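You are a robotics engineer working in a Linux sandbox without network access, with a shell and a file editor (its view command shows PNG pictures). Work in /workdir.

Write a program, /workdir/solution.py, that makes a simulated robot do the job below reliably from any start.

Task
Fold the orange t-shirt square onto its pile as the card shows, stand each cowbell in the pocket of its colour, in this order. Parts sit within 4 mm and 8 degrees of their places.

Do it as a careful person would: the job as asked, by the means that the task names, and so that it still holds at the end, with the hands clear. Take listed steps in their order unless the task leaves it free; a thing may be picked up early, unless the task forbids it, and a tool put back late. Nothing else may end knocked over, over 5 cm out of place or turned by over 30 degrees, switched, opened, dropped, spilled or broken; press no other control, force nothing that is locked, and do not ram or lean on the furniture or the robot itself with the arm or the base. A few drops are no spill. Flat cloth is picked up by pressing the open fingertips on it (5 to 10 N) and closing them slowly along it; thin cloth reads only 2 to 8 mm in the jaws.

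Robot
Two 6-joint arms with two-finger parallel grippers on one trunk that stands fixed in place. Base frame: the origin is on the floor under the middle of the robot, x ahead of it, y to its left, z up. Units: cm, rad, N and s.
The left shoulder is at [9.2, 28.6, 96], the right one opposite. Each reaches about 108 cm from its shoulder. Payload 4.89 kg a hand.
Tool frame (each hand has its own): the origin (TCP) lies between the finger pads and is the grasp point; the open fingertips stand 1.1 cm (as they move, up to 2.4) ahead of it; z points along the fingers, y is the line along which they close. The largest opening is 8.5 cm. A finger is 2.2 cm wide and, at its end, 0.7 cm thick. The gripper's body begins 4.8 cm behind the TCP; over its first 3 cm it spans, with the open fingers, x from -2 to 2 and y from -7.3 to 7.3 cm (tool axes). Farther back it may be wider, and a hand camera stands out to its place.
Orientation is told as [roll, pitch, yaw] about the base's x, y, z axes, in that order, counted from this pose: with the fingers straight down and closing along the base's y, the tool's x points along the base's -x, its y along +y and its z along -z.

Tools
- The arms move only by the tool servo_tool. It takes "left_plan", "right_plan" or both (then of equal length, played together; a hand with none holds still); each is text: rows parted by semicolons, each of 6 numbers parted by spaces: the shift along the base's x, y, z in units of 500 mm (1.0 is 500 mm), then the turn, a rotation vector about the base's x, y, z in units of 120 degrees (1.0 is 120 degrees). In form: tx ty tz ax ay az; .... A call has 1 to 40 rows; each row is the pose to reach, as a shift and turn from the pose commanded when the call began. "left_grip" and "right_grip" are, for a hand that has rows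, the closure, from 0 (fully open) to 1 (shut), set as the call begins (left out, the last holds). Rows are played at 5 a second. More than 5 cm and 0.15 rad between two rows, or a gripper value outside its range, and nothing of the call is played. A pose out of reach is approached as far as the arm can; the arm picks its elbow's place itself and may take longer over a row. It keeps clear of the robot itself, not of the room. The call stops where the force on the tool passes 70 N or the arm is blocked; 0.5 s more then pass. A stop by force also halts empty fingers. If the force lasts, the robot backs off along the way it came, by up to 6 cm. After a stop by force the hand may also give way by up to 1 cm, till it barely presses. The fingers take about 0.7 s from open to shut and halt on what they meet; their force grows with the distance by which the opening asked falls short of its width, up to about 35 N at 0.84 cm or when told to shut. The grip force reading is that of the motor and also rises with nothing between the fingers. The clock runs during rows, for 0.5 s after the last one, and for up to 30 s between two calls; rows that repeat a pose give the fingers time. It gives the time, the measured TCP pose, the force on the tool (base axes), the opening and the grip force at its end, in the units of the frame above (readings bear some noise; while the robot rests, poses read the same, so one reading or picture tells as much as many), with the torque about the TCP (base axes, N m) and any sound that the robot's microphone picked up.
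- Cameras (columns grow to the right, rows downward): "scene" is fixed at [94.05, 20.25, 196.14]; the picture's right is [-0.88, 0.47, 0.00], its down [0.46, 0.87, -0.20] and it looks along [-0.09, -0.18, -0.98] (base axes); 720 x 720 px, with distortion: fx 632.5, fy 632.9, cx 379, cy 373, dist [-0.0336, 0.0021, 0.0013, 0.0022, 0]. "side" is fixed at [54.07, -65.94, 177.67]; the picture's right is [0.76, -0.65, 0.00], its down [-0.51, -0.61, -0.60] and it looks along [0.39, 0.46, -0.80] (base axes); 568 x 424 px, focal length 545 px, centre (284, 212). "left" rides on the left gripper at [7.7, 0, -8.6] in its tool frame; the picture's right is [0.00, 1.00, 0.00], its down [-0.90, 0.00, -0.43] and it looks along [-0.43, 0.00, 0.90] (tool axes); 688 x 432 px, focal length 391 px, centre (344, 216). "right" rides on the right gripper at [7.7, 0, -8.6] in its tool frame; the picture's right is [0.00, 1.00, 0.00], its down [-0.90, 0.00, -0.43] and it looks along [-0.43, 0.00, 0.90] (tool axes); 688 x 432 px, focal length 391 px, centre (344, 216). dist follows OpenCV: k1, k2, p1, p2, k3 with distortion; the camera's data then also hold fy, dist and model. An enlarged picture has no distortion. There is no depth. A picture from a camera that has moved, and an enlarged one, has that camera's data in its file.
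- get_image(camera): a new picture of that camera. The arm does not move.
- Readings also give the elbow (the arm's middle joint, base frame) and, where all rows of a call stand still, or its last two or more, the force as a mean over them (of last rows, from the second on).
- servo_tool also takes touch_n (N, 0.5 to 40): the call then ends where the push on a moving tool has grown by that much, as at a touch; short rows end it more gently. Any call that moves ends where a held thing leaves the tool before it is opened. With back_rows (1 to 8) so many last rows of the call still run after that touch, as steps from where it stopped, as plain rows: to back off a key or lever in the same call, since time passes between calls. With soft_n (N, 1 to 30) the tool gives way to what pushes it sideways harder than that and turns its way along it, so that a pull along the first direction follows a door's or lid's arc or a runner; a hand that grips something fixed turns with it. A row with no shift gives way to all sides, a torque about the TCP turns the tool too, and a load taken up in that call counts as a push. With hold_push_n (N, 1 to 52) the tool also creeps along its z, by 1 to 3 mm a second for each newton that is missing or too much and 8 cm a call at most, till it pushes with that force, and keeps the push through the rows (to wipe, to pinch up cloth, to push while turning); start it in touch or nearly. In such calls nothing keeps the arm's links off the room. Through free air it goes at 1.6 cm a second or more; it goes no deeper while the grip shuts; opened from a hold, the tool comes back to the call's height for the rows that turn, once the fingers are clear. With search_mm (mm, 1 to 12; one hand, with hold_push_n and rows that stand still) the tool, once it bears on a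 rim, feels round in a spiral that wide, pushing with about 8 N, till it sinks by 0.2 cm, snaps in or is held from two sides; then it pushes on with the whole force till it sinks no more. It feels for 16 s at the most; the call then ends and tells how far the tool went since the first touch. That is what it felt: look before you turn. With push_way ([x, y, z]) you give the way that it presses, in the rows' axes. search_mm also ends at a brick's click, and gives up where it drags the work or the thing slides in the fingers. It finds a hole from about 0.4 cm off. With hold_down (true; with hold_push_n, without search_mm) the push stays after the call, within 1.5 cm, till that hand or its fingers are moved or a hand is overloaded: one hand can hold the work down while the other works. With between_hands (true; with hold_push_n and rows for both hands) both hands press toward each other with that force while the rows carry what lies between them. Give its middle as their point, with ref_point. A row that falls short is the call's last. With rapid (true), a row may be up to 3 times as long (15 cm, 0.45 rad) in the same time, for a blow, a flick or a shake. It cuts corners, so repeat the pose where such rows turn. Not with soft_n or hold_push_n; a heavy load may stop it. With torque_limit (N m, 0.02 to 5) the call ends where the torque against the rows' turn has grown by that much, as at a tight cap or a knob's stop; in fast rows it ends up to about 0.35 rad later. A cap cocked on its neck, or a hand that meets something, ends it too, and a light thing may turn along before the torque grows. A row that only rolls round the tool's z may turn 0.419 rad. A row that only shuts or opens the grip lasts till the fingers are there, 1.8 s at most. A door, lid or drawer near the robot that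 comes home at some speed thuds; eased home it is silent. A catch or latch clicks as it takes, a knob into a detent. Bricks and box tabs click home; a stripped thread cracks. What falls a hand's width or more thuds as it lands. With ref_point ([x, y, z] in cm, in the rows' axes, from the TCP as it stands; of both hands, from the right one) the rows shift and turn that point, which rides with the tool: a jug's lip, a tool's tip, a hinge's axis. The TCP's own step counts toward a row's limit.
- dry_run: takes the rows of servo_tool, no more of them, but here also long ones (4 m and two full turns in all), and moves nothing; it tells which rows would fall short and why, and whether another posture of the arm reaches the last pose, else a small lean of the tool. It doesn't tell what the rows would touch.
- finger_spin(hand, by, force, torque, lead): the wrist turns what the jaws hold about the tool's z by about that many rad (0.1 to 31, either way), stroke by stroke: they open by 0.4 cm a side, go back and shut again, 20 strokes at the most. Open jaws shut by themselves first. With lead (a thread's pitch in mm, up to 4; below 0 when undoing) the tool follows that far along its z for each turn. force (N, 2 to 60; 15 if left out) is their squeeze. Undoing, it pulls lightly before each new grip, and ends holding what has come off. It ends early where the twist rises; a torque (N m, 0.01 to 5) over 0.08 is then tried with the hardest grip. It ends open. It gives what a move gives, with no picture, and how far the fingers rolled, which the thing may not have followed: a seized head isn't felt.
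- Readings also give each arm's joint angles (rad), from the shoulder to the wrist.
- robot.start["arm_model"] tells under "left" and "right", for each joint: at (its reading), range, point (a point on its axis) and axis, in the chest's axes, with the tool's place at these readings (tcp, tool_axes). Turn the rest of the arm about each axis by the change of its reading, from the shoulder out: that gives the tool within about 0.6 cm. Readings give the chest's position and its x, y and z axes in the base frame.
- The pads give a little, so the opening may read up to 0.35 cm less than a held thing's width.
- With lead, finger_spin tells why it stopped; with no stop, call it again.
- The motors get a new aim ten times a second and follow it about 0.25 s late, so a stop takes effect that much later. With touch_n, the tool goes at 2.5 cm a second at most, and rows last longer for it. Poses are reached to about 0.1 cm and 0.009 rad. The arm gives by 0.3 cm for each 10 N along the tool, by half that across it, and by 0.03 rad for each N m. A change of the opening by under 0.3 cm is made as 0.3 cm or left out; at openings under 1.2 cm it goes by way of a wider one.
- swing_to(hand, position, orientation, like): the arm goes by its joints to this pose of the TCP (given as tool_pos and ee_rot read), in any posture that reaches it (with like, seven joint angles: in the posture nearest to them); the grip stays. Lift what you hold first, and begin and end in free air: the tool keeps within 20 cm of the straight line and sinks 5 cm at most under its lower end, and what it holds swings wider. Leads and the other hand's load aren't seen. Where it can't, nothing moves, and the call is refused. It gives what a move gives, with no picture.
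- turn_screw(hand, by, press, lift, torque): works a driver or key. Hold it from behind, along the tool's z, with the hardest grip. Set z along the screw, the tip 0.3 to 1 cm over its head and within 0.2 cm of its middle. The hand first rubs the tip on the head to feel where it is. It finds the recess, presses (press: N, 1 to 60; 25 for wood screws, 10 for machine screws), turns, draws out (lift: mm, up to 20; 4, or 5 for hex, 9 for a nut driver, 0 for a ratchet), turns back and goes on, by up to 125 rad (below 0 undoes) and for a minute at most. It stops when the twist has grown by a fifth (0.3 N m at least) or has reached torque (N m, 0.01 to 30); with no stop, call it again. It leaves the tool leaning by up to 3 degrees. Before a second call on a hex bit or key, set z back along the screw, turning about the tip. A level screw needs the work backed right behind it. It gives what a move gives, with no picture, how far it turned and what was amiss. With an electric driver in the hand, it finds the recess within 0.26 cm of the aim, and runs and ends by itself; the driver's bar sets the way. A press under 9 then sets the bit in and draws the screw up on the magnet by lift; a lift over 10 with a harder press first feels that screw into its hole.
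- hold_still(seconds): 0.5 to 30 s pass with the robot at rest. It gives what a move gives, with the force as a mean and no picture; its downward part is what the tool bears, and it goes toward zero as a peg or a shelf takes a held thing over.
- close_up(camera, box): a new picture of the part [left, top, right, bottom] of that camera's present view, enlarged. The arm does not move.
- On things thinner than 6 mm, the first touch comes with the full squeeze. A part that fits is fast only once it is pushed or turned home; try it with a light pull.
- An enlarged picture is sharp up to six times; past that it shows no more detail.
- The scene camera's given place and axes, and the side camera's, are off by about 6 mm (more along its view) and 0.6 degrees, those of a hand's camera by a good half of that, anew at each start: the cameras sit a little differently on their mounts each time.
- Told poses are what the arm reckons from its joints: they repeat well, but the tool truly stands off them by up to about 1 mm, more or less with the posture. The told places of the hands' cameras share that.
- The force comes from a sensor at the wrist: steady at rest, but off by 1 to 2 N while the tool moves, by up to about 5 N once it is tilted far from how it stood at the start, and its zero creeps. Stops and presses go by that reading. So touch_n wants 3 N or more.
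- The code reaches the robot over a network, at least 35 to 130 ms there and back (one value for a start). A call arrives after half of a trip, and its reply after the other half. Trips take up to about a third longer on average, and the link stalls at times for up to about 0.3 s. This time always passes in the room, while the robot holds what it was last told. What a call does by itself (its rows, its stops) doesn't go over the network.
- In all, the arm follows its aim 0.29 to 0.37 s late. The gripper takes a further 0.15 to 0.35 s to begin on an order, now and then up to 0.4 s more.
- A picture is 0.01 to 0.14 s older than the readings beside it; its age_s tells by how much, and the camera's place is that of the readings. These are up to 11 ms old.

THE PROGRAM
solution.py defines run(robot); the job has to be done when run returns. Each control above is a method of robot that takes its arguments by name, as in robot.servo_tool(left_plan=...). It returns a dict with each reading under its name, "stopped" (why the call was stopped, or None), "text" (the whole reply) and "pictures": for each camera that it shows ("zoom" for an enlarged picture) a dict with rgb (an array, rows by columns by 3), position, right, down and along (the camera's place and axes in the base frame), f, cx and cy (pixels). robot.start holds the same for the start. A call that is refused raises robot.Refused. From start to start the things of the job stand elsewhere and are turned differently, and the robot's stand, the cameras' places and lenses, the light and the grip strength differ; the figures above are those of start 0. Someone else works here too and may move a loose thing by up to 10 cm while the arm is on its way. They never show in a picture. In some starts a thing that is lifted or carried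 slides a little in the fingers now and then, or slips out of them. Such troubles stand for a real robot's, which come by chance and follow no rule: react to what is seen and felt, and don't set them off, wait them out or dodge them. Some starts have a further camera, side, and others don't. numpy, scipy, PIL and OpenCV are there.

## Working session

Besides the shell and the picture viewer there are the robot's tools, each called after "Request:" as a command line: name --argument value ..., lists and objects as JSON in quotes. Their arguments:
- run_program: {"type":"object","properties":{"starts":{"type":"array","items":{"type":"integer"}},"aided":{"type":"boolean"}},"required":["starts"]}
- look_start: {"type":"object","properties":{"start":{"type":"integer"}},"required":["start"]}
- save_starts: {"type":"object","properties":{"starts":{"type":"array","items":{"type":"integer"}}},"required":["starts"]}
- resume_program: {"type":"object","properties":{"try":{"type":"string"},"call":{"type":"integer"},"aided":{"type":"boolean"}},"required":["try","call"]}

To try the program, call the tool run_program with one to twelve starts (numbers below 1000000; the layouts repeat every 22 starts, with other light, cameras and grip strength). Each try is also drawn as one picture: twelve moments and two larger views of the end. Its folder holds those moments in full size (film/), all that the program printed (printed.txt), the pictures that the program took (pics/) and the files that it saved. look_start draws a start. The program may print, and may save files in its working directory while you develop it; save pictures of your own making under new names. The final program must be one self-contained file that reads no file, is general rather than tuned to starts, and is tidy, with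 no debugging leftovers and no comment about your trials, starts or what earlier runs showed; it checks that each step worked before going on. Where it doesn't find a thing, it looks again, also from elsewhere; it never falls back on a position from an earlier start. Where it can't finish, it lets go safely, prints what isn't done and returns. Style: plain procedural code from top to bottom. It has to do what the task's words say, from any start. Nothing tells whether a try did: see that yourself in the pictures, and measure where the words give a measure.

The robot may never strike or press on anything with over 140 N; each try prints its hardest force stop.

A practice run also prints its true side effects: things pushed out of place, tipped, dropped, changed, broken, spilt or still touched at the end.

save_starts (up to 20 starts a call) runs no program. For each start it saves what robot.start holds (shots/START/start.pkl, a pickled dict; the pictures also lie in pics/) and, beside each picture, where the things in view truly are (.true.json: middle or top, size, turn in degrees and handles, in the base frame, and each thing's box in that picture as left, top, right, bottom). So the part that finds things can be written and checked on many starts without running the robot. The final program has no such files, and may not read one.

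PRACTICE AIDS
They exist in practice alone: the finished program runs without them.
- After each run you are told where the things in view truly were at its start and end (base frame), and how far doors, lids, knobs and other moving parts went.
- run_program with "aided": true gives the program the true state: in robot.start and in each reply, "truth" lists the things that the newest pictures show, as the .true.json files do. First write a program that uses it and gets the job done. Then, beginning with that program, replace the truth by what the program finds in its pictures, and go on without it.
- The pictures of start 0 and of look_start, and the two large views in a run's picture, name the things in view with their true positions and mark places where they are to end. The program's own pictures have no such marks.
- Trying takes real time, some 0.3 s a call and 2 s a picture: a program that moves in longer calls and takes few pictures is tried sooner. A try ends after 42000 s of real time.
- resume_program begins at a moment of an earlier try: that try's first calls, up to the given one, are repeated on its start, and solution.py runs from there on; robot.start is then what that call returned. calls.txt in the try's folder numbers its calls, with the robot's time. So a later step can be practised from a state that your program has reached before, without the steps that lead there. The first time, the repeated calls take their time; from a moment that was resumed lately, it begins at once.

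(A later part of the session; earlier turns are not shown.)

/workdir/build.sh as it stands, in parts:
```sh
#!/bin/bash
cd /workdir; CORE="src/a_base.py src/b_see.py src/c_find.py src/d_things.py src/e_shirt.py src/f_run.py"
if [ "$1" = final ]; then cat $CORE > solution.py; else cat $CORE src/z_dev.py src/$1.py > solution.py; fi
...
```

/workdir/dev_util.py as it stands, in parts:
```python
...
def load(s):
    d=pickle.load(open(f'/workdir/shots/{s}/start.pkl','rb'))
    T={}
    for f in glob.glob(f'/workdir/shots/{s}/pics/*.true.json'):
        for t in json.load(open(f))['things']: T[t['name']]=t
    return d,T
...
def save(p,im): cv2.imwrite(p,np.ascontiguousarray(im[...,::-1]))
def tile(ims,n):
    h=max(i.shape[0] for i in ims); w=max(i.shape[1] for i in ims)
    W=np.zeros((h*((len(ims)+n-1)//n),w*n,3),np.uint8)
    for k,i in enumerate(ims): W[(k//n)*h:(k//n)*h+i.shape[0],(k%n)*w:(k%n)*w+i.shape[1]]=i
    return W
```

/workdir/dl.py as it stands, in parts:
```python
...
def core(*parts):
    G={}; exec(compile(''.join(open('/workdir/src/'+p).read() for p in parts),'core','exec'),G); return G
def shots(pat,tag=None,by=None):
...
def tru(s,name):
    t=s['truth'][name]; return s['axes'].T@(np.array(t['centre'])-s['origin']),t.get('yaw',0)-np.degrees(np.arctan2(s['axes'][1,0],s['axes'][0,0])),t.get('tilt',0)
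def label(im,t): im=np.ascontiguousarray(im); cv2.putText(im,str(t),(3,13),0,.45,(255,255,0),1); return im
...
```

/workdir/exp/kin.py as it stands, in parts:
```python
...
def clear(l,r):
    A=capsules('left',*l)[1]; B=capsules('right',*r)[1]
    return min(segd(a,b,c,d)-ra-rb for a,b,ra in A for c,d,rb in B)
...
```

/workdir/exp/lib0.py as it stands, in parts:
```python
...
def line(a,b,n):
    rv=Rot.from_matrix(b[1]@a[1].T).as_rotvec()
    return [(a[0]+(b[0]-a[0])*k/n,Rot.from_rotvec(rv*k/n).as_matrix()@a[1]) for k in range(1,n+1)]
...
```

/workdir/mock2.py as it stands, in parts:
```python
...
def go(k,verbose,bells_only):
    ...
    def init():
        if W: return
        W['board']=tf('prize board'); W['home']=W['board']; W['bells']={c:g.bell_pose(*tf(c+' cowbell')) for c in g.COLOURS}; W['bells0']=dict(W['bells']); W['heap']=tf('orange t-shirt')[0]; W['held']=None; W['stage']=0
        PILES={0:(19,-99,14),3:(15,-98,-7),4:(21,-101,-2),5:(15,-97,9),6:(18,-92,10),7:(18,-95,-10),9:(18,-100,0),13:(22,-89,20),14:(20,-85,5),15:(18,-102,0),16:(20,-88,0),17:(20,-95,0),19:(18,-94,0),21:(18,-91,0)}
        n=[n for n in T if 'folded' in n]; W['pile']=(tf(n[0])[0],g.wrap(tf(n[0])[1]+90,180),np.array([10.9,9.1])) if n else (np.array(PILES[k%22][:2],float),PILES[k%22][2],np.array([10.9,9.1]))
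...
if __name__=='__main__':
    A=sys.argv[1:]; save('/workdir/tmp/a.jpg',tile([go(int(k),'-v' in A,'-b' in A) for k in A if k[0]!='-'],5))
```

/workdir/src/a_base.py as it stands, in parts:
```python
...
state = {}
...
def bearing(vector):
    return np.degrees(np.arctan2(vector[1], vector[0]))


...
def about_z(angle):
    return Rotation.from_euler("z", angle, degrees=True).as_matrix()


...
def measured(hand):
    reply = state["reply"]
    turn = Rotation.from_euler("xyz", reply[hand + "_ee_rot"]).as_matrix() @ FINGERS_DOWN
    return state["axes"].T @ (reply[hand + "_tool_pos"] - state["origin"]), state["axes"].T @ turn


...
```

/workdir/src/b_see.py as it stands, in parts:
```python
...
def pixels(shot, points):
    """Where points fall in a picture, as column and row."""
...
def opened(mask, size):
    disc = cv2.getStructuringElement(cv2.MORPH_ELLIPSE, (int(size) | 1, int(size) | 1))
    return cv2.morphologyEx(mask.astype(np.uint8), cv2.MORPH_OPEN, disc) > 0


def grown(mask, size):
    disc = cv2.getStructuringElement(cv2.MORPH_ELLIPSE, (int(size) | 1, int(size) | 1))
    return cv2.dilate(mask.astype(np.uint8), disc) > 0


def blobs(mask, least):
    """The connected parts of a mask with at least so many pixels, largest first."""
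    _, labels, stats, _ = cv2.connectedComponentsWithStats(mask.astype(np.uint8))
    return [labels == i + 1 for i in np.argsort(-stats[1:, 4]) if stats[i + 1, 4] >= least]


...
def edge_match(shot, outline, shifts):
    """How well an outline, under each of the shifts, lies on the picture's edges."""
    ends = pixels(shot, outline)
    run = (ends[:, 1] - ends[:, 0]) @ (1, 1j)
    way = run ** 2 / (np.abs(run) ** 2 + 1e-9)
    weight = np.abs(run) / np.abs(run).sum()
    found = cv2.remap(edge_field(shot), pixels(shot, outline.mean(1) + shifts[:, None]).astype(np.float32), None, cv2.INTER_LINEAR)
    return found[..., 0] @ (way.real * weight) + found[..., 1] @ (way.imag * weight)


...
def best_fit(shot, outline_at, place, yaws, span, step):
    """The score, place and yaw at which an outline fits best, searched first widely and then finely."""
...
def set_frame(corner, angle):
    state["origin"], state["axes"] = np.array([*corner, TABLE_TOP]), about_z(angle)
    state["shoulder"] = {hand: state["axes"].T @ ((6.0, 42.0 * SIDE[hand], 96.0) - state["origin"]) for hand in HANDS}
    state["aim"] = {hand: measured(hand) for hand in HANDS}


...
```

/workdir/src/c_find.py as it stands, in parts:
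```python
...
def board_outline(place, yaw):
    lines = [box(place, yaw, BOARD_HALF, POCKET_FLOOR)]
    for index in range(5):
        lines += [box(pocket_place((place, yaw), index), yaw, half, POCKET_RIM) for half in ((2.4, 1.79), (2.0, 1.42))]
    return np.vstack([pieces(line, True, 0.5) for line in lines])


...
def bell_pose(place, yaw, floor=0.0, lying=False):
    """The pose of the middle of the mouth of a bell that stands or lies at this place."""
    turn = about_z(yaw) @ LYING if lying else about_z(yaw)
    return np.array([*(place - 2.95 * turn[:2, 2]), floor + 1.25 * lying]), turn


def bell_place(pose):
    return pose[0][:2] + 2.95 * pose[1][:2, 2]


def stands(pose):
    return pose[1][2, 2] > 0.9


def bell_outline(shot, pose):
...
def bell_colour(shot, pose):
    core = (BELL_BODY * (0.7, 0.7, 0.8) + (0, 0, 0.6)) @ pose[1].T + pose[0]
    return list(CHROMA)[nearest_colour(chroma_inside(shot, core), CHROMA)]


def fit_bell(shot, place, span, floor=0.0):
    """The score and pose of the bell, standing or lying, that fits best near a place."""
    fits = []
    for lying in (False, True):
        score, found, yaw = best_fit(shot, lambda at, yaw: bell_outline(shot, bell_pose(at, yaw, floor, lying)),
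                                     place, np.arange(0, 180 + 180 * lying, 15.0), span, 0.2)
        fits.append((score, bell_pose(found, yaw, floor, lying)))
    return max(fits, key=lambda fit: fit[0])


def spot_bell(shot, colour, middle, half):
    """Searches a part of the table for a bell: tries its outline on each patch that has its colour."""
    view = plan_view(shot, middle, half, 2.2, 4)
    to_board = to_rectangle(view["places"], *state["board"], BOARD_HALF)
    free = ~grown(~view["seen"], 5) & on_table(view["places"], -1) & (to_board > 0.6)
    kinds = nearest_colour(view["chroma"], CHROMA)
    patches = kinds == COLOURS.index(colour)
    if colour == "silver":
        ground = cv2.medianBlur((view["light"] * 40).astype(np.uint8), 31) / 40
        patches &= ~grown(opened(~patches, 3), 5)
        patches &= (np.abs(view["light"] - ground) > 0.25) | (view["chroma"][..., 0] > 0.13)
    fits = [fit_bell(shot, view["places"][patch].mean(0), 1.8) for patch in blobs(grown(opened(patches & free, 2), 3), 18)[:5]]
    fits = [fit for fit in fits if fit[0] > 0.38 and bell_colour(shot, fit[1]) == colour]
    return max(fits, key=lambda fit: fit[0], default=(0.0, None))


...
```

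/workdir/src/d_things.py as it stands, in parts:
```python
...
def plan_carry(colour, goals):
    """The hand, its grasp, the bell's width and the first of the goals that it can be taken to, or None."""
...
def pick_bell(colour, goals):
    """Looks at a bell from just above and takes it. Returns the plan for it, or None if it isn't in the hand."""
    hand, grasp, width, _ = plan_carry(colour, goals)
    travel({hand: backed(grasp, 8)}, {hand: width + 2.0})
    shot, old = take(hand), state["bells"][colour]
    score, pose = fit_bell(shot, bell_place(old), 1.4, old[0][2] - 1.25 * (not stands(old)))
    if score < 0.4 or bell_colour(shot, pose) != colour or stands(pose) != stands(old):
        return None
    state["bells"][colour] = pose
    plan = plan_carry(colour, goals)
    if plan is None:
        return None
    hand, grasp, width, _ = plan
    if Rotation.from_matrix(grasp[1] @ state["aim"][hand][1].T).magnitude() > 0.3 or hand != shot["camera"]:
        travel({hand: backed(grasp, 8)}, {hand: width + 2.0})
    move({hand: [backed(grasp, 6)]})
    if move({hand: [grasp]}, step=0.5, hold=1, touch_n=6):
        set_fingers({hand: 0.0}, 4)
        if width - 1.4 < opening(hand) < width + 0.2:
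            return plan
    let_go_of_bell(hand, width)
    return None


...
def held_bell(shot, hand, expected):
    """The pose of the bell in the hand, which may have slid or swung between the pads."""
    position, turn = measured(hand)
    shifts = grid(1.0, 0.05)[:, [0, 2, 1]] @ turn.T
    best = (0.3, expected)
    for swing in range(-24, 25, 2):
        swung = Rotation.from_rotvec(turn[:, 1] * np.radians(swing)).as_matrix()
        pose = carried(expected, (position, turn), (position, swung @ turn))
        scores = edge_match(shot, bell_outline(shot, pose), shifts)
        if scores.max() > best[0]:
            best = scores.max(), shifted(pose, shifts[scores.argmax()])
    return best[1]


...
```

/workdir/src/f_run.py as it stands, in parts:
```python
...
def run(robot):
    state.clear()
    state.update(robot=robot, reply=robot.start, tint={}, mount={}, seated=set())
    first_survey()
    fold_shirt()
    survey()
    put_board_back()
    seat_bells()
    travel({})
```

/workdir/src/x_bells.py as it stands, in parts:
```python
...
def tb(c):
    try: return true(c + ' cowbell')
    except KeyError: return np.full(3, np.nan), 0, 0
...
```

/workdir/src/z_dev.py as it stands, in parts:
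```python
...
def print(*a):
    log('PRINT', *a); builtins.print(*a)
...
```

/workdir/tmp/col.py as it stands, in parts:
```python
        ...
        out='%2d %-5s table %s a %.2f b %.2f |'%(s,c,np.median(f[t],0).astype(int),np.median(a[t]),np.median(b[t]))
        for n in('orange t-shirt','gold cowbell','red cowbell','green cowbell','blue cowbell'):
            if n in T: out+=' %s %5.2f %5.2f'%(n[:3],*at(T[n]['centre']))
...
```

View /workdir/runs/014_start1205/film.png

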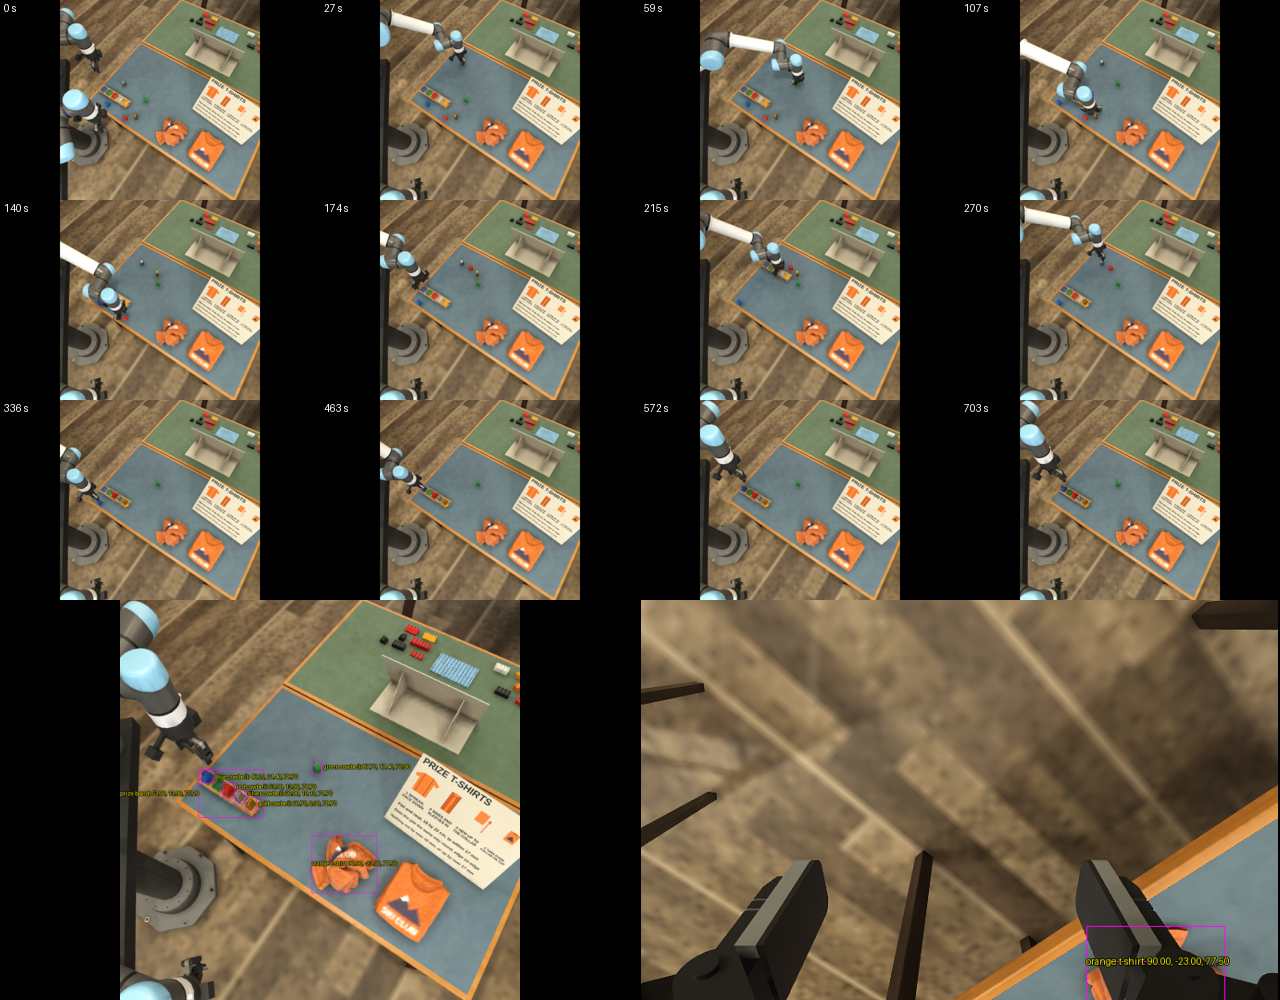

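```bash
cd /workdir && cat dl.py py.sh; ls runs/014_start1205 | head -20; ls runs/014_start1205/pics | head -5; python3 - <<'E'
import pickle
S=pickle.load(open('/workdir/runs/014_start1205/shots.pkl','rb'))
print([(s['n'],s['by'][:14]) for s in S][:60])
E
```

```text
import sys,glob,pickle,numpy as np,cv2,os
sys.path.insert(0,'/workdir')
from dev_util import tile,save
def core(*parts):
    G={}; exec(compile(''.join(open('/workdir/src/'+p).read() for p in parts),'core','exec'),G); return G
def shots(pat,tag=None,by=None):
    for d in sorted(glob.glob('/workdir/runs/'+pat)):
        if not os.path.exists(d+'/shots.pkl'): continue
        files=[f for f in sorted(glob.glob(d+'/pics/*.png'),key=lambda f:int(os.path.basename(f).split('_')[0])) if not os.path.basename(f).startswith('000_')]
        for i,s in enumerate(pickle.load(open(d+'/shots.pkl','rb'))):
            if tag and not (s['tag'] or '').startswith(tag): continue
            if by and by not in s['by']: continue
            f=files[i:i+1]
            if not f: continue
            s['shot']['rgb']=cv2.imread(f[0])[...,::-1].copy(); s['dir']=d; s['start']=int(d.split('start')[-1].split('_')[0]); s['file']=f[0]
            yield s
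def tru(s,name):
    t=s['truth'][name]; return s['axes'].T@(np.array(t['centre'])-s['origin']),t.get('yaw',0)-np.degrees(np.arctan2(s['axes'][1,0],s['axes'][0,0])),t.get('tilt',0)
def label(im,t): im=np.ascontiguousarray(im); cv2.putText(im,str(t),(3,13),0,.45,(255,255,0),1); return im
def setup(G,s,cal={}):
    """put the core's state to that of a saved shot; returns the shot, calibrated"""
    st=G['state']; st.clear(); h=s['shot']['camera']
    st.update(origin=s['origin'],axes=s['axes'],reply=s['reply'],tint=dict(s['tint']),mount=dict(s['mount']))
    G['set_frame'](s['origin'][:2],G['bearing'](s['axes'][:,0]))
    pic=dict(s['shot']); pic['position']=s['axes']@pic['position']+s['origin']
    for n in('right','down','along'): pic[n]=s['axes']@pic[n]
    if h!='scene' and h not in s['mount']:
        k=(s['dir'],h)
        if k not in cal:
            sv=[x for x in shots(os.path.basename(s['dir'])) if x['shot']['camera']==h]; sv=sv[-1] if s['start']%22==16 and h=='left' else sv[0]
            p2=dict(sv['shot'])
            for n in('right','down','along'): p2[n]=sv['axes']@p2[n]
            st['reply']=sv['reply']; G['note_mount'](h,p2); G['note_tint'](sv['shot'],(30,-60),(28,58)); cal[k]=(st['mount'][h],st['tint'][h]); st['reply']=s['reply']
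        st['mount'][h],st['tint'][h]=cal[k]
    return G['in_table_frame'](pic,h)
#!/bin/bash
cd /workdir; PYTHONPATH=/workdir:$PYTHONPATH python3 "$@"
calls.txt
film
film.png
log.txt
pics
printed.txt
shots.pkl
solution.py
000_left.json
000_left.png
000_right.json
000_right.png
000_scene.json
[(2, 'look<first_sur'), (4, 'look<survey_cl'), (6, 'pick_bell<carr'), (16, 'look<survey<ar'), (18, 'look<survey<ar'), (20, 'pick_bell<carr'), (30, 'look<survey<ar'), (32, 'look<survey<ar'), (34, 'pick_bell<carr'), (44, 'look<survey<ar'), (46, 'look<survey<ar'), (48, 'pick_bell<carr'), (58, 'look<survey<ar'), (60, 'look<survey<ar'), (62, 'pick_bell<carr'), (72, 'look<survey<ar'), (74, 'look<survey<ar'), (76, 'slide_board<ar'), (85, 'look<survey<ar'), (87, 'look<survey<ar'), (88, 'body'), (90, 'slide_board<ar'), (99, 'look<survey<ar'), (101, 'look<survey<ar'), (103, 'pick_bell<carr'), (108, 'seat_held_bell'), (115, 'look<survey<se'), (117, 'look<survey<se'), (119, 'pick_bell<carr'), (124, 'seat_held_bell'), (131, 'look<survey<se'), (133, 'look<survey<se'), (135, 'pick_bell<carr'), (140, 'seat_held_bell'), (147, 'look<survey<se'), (149, 'pick_bell<carr'), (154, 'seat_held_bell'), (195, 'look<survey<se'), (197, 'look<survey<se'), (199, 'look<survey<se'), (201, 'look<survey<se'), (203, 'pick_bell<carr'), (208, 'seat_held_bell'), (249, 'look<survey<se'), (251, 'look<survey<se'), (253, 'look<survey<se'), (255, 'look<survey<se'), (257, 'pick_bell<carr'), (262, 'seat_held_bell'), (301, 'look<survey<se'), (303, 'pick_bell<carr'), (305, 'look<survey<se'), (307, 'pick_bell<carr'), (309, 'look<survey<se'), (311, 'pick_bell<carr'), (313, 'look<survey<se'), (315, 'pick_bell<carr'), (317, 'look<survey<se'), (319, 'pick_bell<carr'), (321, 'look<survey<se')]
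```

```bash
cd /workdir && cat > tmp/t_held.py <<'E'
from dl import *
G=core('a_base.py','b_see.py','c_find.py','d_things.py'); g=type('g',(),G); st=G['state']
def setup2(s):
    st.clear(); st.update(origin=s['origin'],axes=s['axes'],reply=s['reply'],tint=dict(s['tint']),mount=dict(s['mount'])); g.set_frame(s['origin'][:2],g.bearing(s['axes'][:,0])); return s['shot']
def dr(im,sh,o,c):
    for a,b in g.pixels(sh,o): cv2.line(im,tuple((a*16).astype(int)),tuple((b*16).astype(int)),c,1,cv2.LINE_AA,4)
ims=[]
for s in shots(sys.argv[1]):
    if not any(w in s['by'] for w in ('seat_held',)) and s['n'] not in (30,32,303): continue
    sh=setup2(s); tb=tru(s,'prize board'); im=sh['rgb'].copy()
    f=g.best_fit(sh,g.board_outline,tb[0][:2],tb[1]+np.arange(-3,4)*2.0,0.8,0.2)
    print(s['n'],s['by'][:12],np.round(f[0],2),np.round(f[1]-tb[0][:2],2),round(f[2]-tb[1],2),'true score',g.edge_match(sh,g.board_outline(tb[0][:2],tb[1]),np.zeros((1,3))),np.round(tb[0],2),tb[1])
    dr(im,sh,g.board_outline(f[1],f[2]),(0,255,0)); ims.append(label(im,s['n']))
save('tmp/a.jpg',tile(ims,3))
E
./py.sh tmp/t_held.py '014*'
```

```text
30 look<survey< 0.69 [ 0.12 -0.23] 0.0 true score [0.56218845] [ 14.53 -16.11   1.2 ] 0.75
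32 look<survey< 0.0 [-1.02 -1.02] -8.24 true score [0.] [ 14.53 -16.11   1.2 ] 0.75
108 seat_held_be 0.36 [ 0.03 -0.12] -0.32 true score [0.28925631] [ 14.6  -16.18   1.2 ] 0.75
124 seat_held_be 0.43 [ 0.05 -0.08] -0.48 true score [0.36356819] [ 14.6  -16.18   1.2 ] 0.75
140 seat_held_be 0.54 [ 0.   -0.08] -0.48 true score [0.44460449] [ 14.6  -16.18   1.2 ] 0.75
154 seat_held_be 0.32 [ 0.   -0.08] -0.32 true score [0.29428331] [ 14.6  -16.18   1.2 ] 0.75
208 seat_held_be 0.33 [ 0.   -0.08] -0.32 true score [0.29318372] [ 14.6  -16.18   1.2 ] 0.75
262 seat_held_be 0.32 [ 0.   -0.08] -0.32 true score [0.28470456] [ 14.6  -16.18   1.2 ] 0.75
303 pick_bell<ca 0.0 [-1.02 -1.02] -8.24 true score [0.] [ 14.6  -16.18   1.2 ] 0.75
```

View /workdir/tmp/a.jpg

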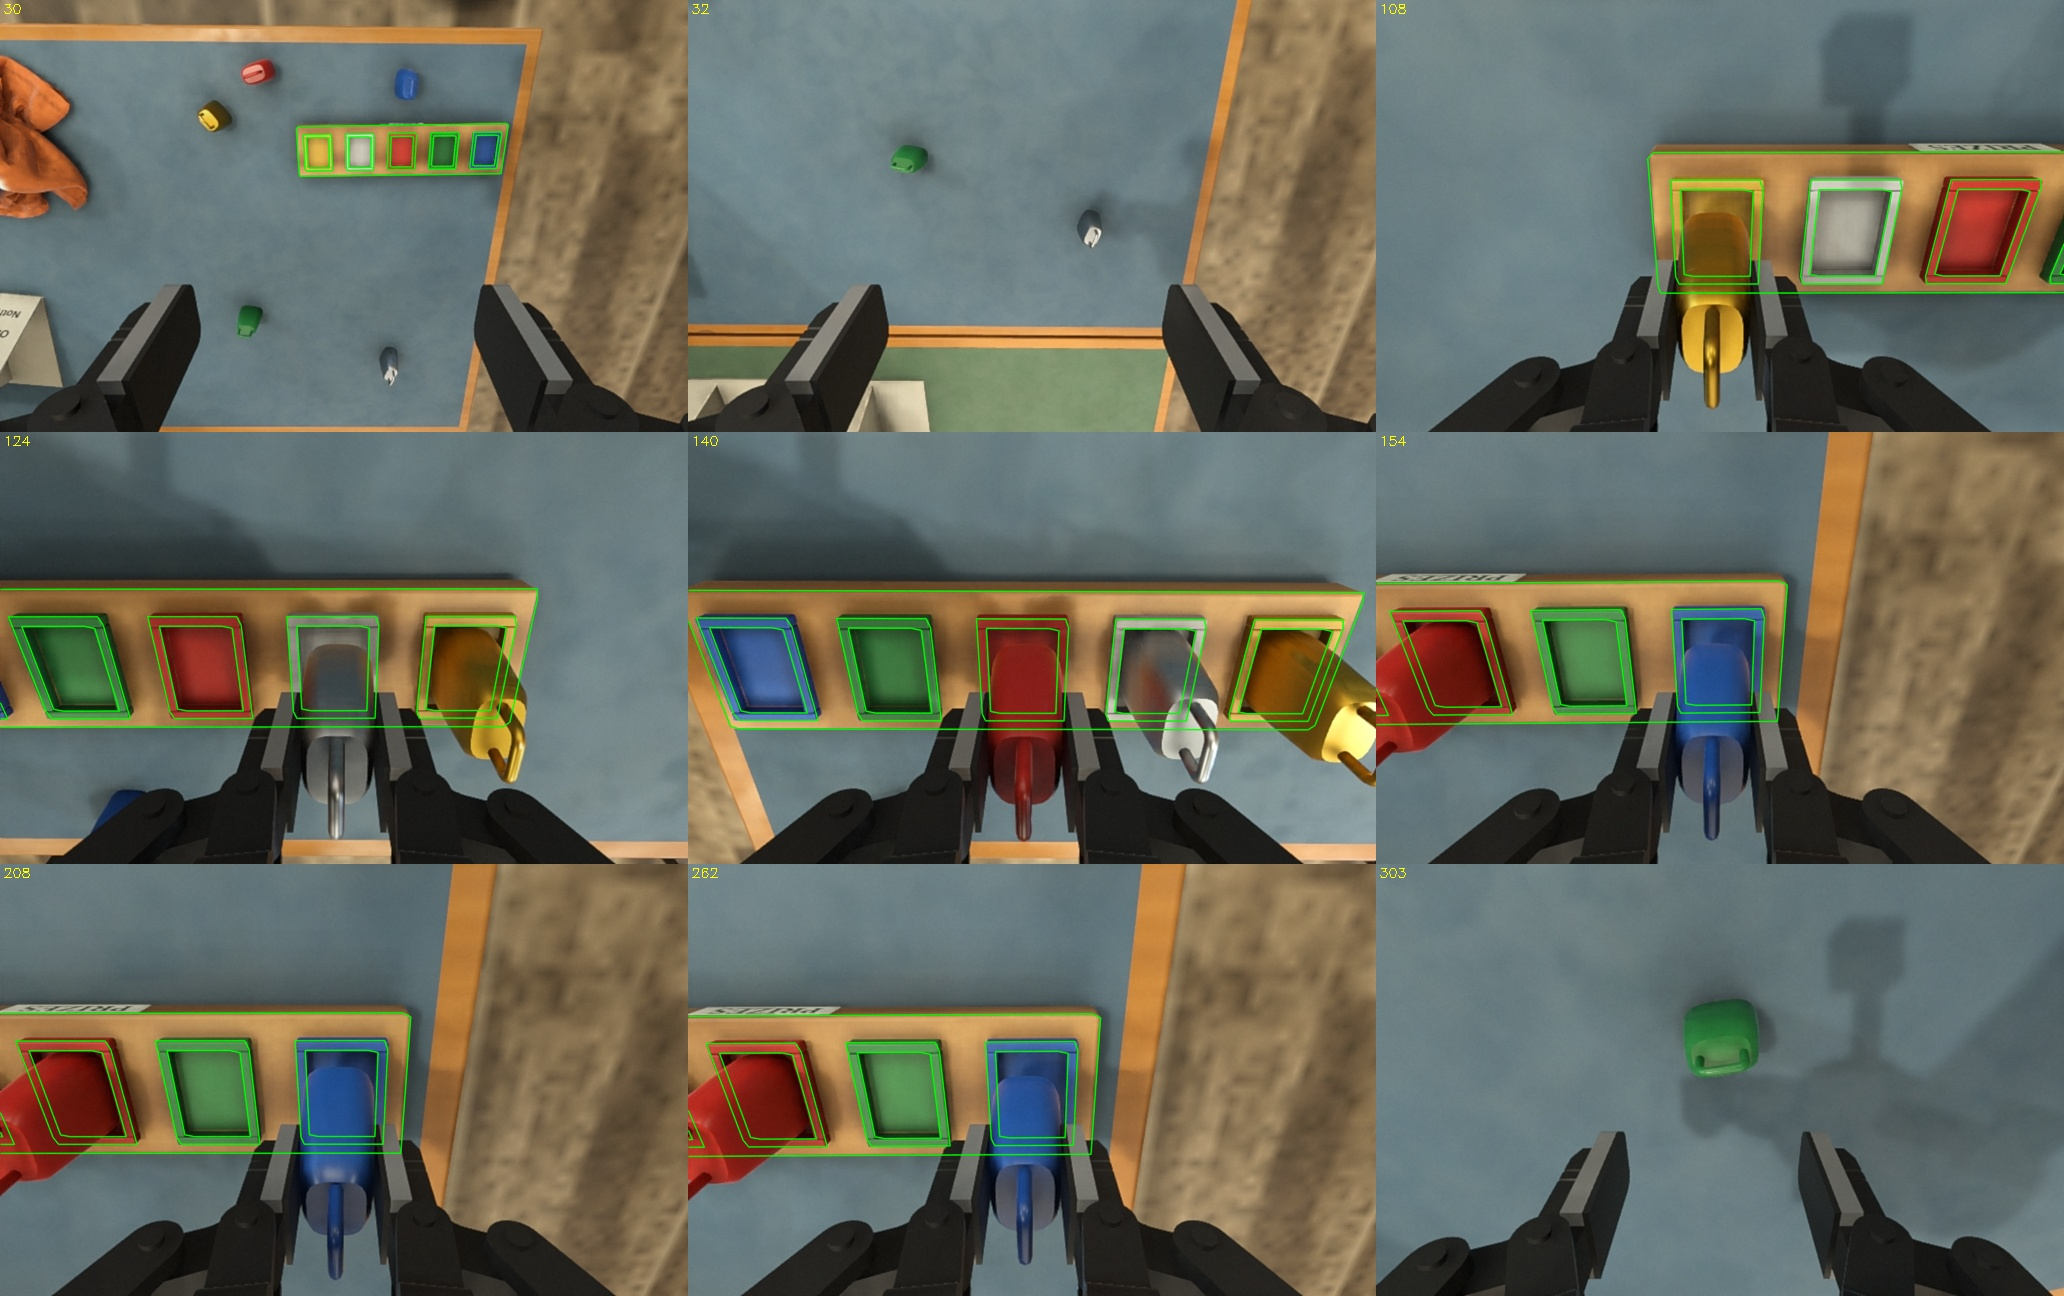

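```bash
cd /workdir && python3 - <<'E'
def sub(f,a,b):
    s=open(f).read(); assert s.count(a)==1,(f,a,s.count(a)); open(f,'w').write(s.replace(a,b))
sub('src/b_see.py','''    weight = np.abs(run) / np.abs(run).sum()
''','''    weight = np.abs(run) * np.all((ends[:, 0] > 0) & (ends[:, 0] < shot["rgb"].shape[1::-1]), 1)
    weight /= max(weight.sum(), 0.4 * np.abs(run).sum())
''')
sub('src/c_find.py','''def fit_bell(shot, place, span, floor=0.0):
    """The score and pose of the bell, standing or lying, that fits best near a place."""
''','''def fit_bell(shot, place, span, floor=0.0, lay=False):
    """The score and pose of the bell that fits best near a place; in doubt it stands or lies as it did before."""
''')
sub('src/c_find.py','''        fits.append((score, bell_pose(found, yaw, floor, lying)))
''','''        fits.append((score * (1.0 if lying == lay else 0.85), bell_pose(found, yaw, floor, lying)))
''')
sub('src/c_find.py','''    fits = [fit_bell(shot, view["places"][patch].mean(0), 1.8) for patch in blobs(grown(opened(patches & free, 2), 3), 18)[:5]]
''','''    lay = colour in state["bells"] and not stands(state["bells"][colour])
    fits = [fit_bell(shot, view["places"][patch].mean(0), 1.8, lay=lay)
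            for patch in blobs(grown(opened(patches & free, 2), 3), 18)[:5]]
''')
sub('src/d_things.py','''    score, pose = fit_bell(shot, bell_place(old), 1.4, old[0][2] - 1.25 * (not stands(old)))
    if score < 0.4 or bell_colour(shot, pose) != colour or stands(pose) != stands(old):
        return None
    state["bells"][colour] = pose
    plan = plan_carry(colour, goals)
''','''    score, pose = fit_bell(shot, bell_place(old), 3.0, old[0][2] - 1.25 * (not stands(old)), not stands(old))
    if score < 0.36 or bell_colour(shot, pose) != colour:
        return None
    state["bells"][colour] = pose
    plan = plan_carry(colour, goals) if stands(pose) == stands(old) else None
''')
sub('src/d_things.py','''        scores = edge_match(shot, bell_outline(shot, pose), shifts)
''','''        scores = edge_match(shot, bell_outline(shot, pose), shifts) - 0.15 * np.abs(shifts @ turn[:, 0])
''')
for f in ('src/f_run.py','src/x_bells.py'): sub(f,'mount={}, seated','mount={}, bells={}, seated')
E
cat > tmp/t_held2.py <<'E'
from dl import *
import time
G=core('a_base.py','b_see.py','c_find.py','d_things.py'); g=type('g',(),G); st=G['state']
def setup2(s):
    st.clear(); st.update(origin=s['origin'],axes=s['axes'],reply=s['reply'],tint=dict(s['tint']),mount=dict(s['mount'])); g.set_frame(s['origin'][:2],g.bearing(s['axes'][:,0])); return s['shot']
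def dr(im,sh,o,c):
    for a,b in g.pixels(sh,o): cv2.line(im,tuple((a*16).astype(int)),tuple((b*16).astype(int)),c,1,cv2.LINE_AA,4)
ims=[]
for s in shots(sys.argv[1]):
    sh=setup2(s); h=sh['camera']
    if 'seat_held' in s['by']:
        tb=tru(s,'prize board'); im=sh['rgb'].copy()
        f=g.best_fit(sh,g.board_outline,tb[0][:2],tb[1]+np.arange(-3,4)*2.0,0.8,0.2)
        P,R=g.measured(h); c=min(g.COLOURS,key=lambda c:np.linalg.norm(tru(s,c+' cowbell')[0]-P)); t=tru(s,c+' cowbell')
        exp=(t[0]-2.9*g.UP,g.about_z(t[1])); r=g.held_bell(sh,h,exp)
        print(s['n'],round(f[0],2),c,t[2],np.round((r[0]-exp[0])@R,2),round(np.degrees(g.Rotation.from_matrix(R.T@r[1]@exp[1].T@R).as_rotvec()[1])),np.round(g.edge_match(sh,g.bell_outline(sh,r),np.zeros((1,3))),2),np.round(g.edge_match(sh,g.bell_outline(sh,exp),np.zeros((1,3))),2))
        dr(im,sh,g.bell_outline(sh,r),(0,255,0)); ims.append(label(im[150:,220:470],s['n']))
    elif s['n'] in (30,44,303):
        t=tru(s,'green cowbell'); t0=time.time()
        for lay in (0,1):
            sc,p=g.fit_bell(sh,t[0][:2]+(1.5,-1),3.0,0,lay); print(s['n'],lay,round(sc,2),g.stands(p),np.round(g.bell_place(p)-t[0][:2],2),time.time()-t0)
save('tmp/a.jpg',cv2.resize(tile(ims,3),None,fx=2,fy=2))
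E
./py.sh tmp/t_held2.py '014*'
```

```text
30 0 0.55 True [ 0.55 -0.57] 0.2798652648925781
30 1 0.58 False [ 2.15 -1.13] 0.47704291343688965
44 0 0.54 True [ 0.65 -0.6 ] 0.2898828983306885
44 1 0.57 False [ 2.24 -1.22] 0.5075993537902832
108 0.59 gold 0 [-0.05  0.    0.05] 0 [0.63] [0.62]
124 0.55 silver 0 [ 0.   -0.    0.05] 0 [0.53] [0.49]
140 0.54 red 0 [-0.1 -0.   0.1] 0 [0.57] [0.54]
154 0.54 blue 1 [ 0.    0.   -0.05] 0 [0.48] [0.47]
208 0.54 blue 11 [ 0.55  0.   -0.02] 12 [0.54] [0.45]
262 0.54 blue 0 [-0. -0.  0.] 0 [0.53] [0.53]
303 0 0.61 True [ 0.07 -0.12] 0.1943056583404541
303 1 0.52 True [ 0.07 -0.12] 0.35097837448120117
```

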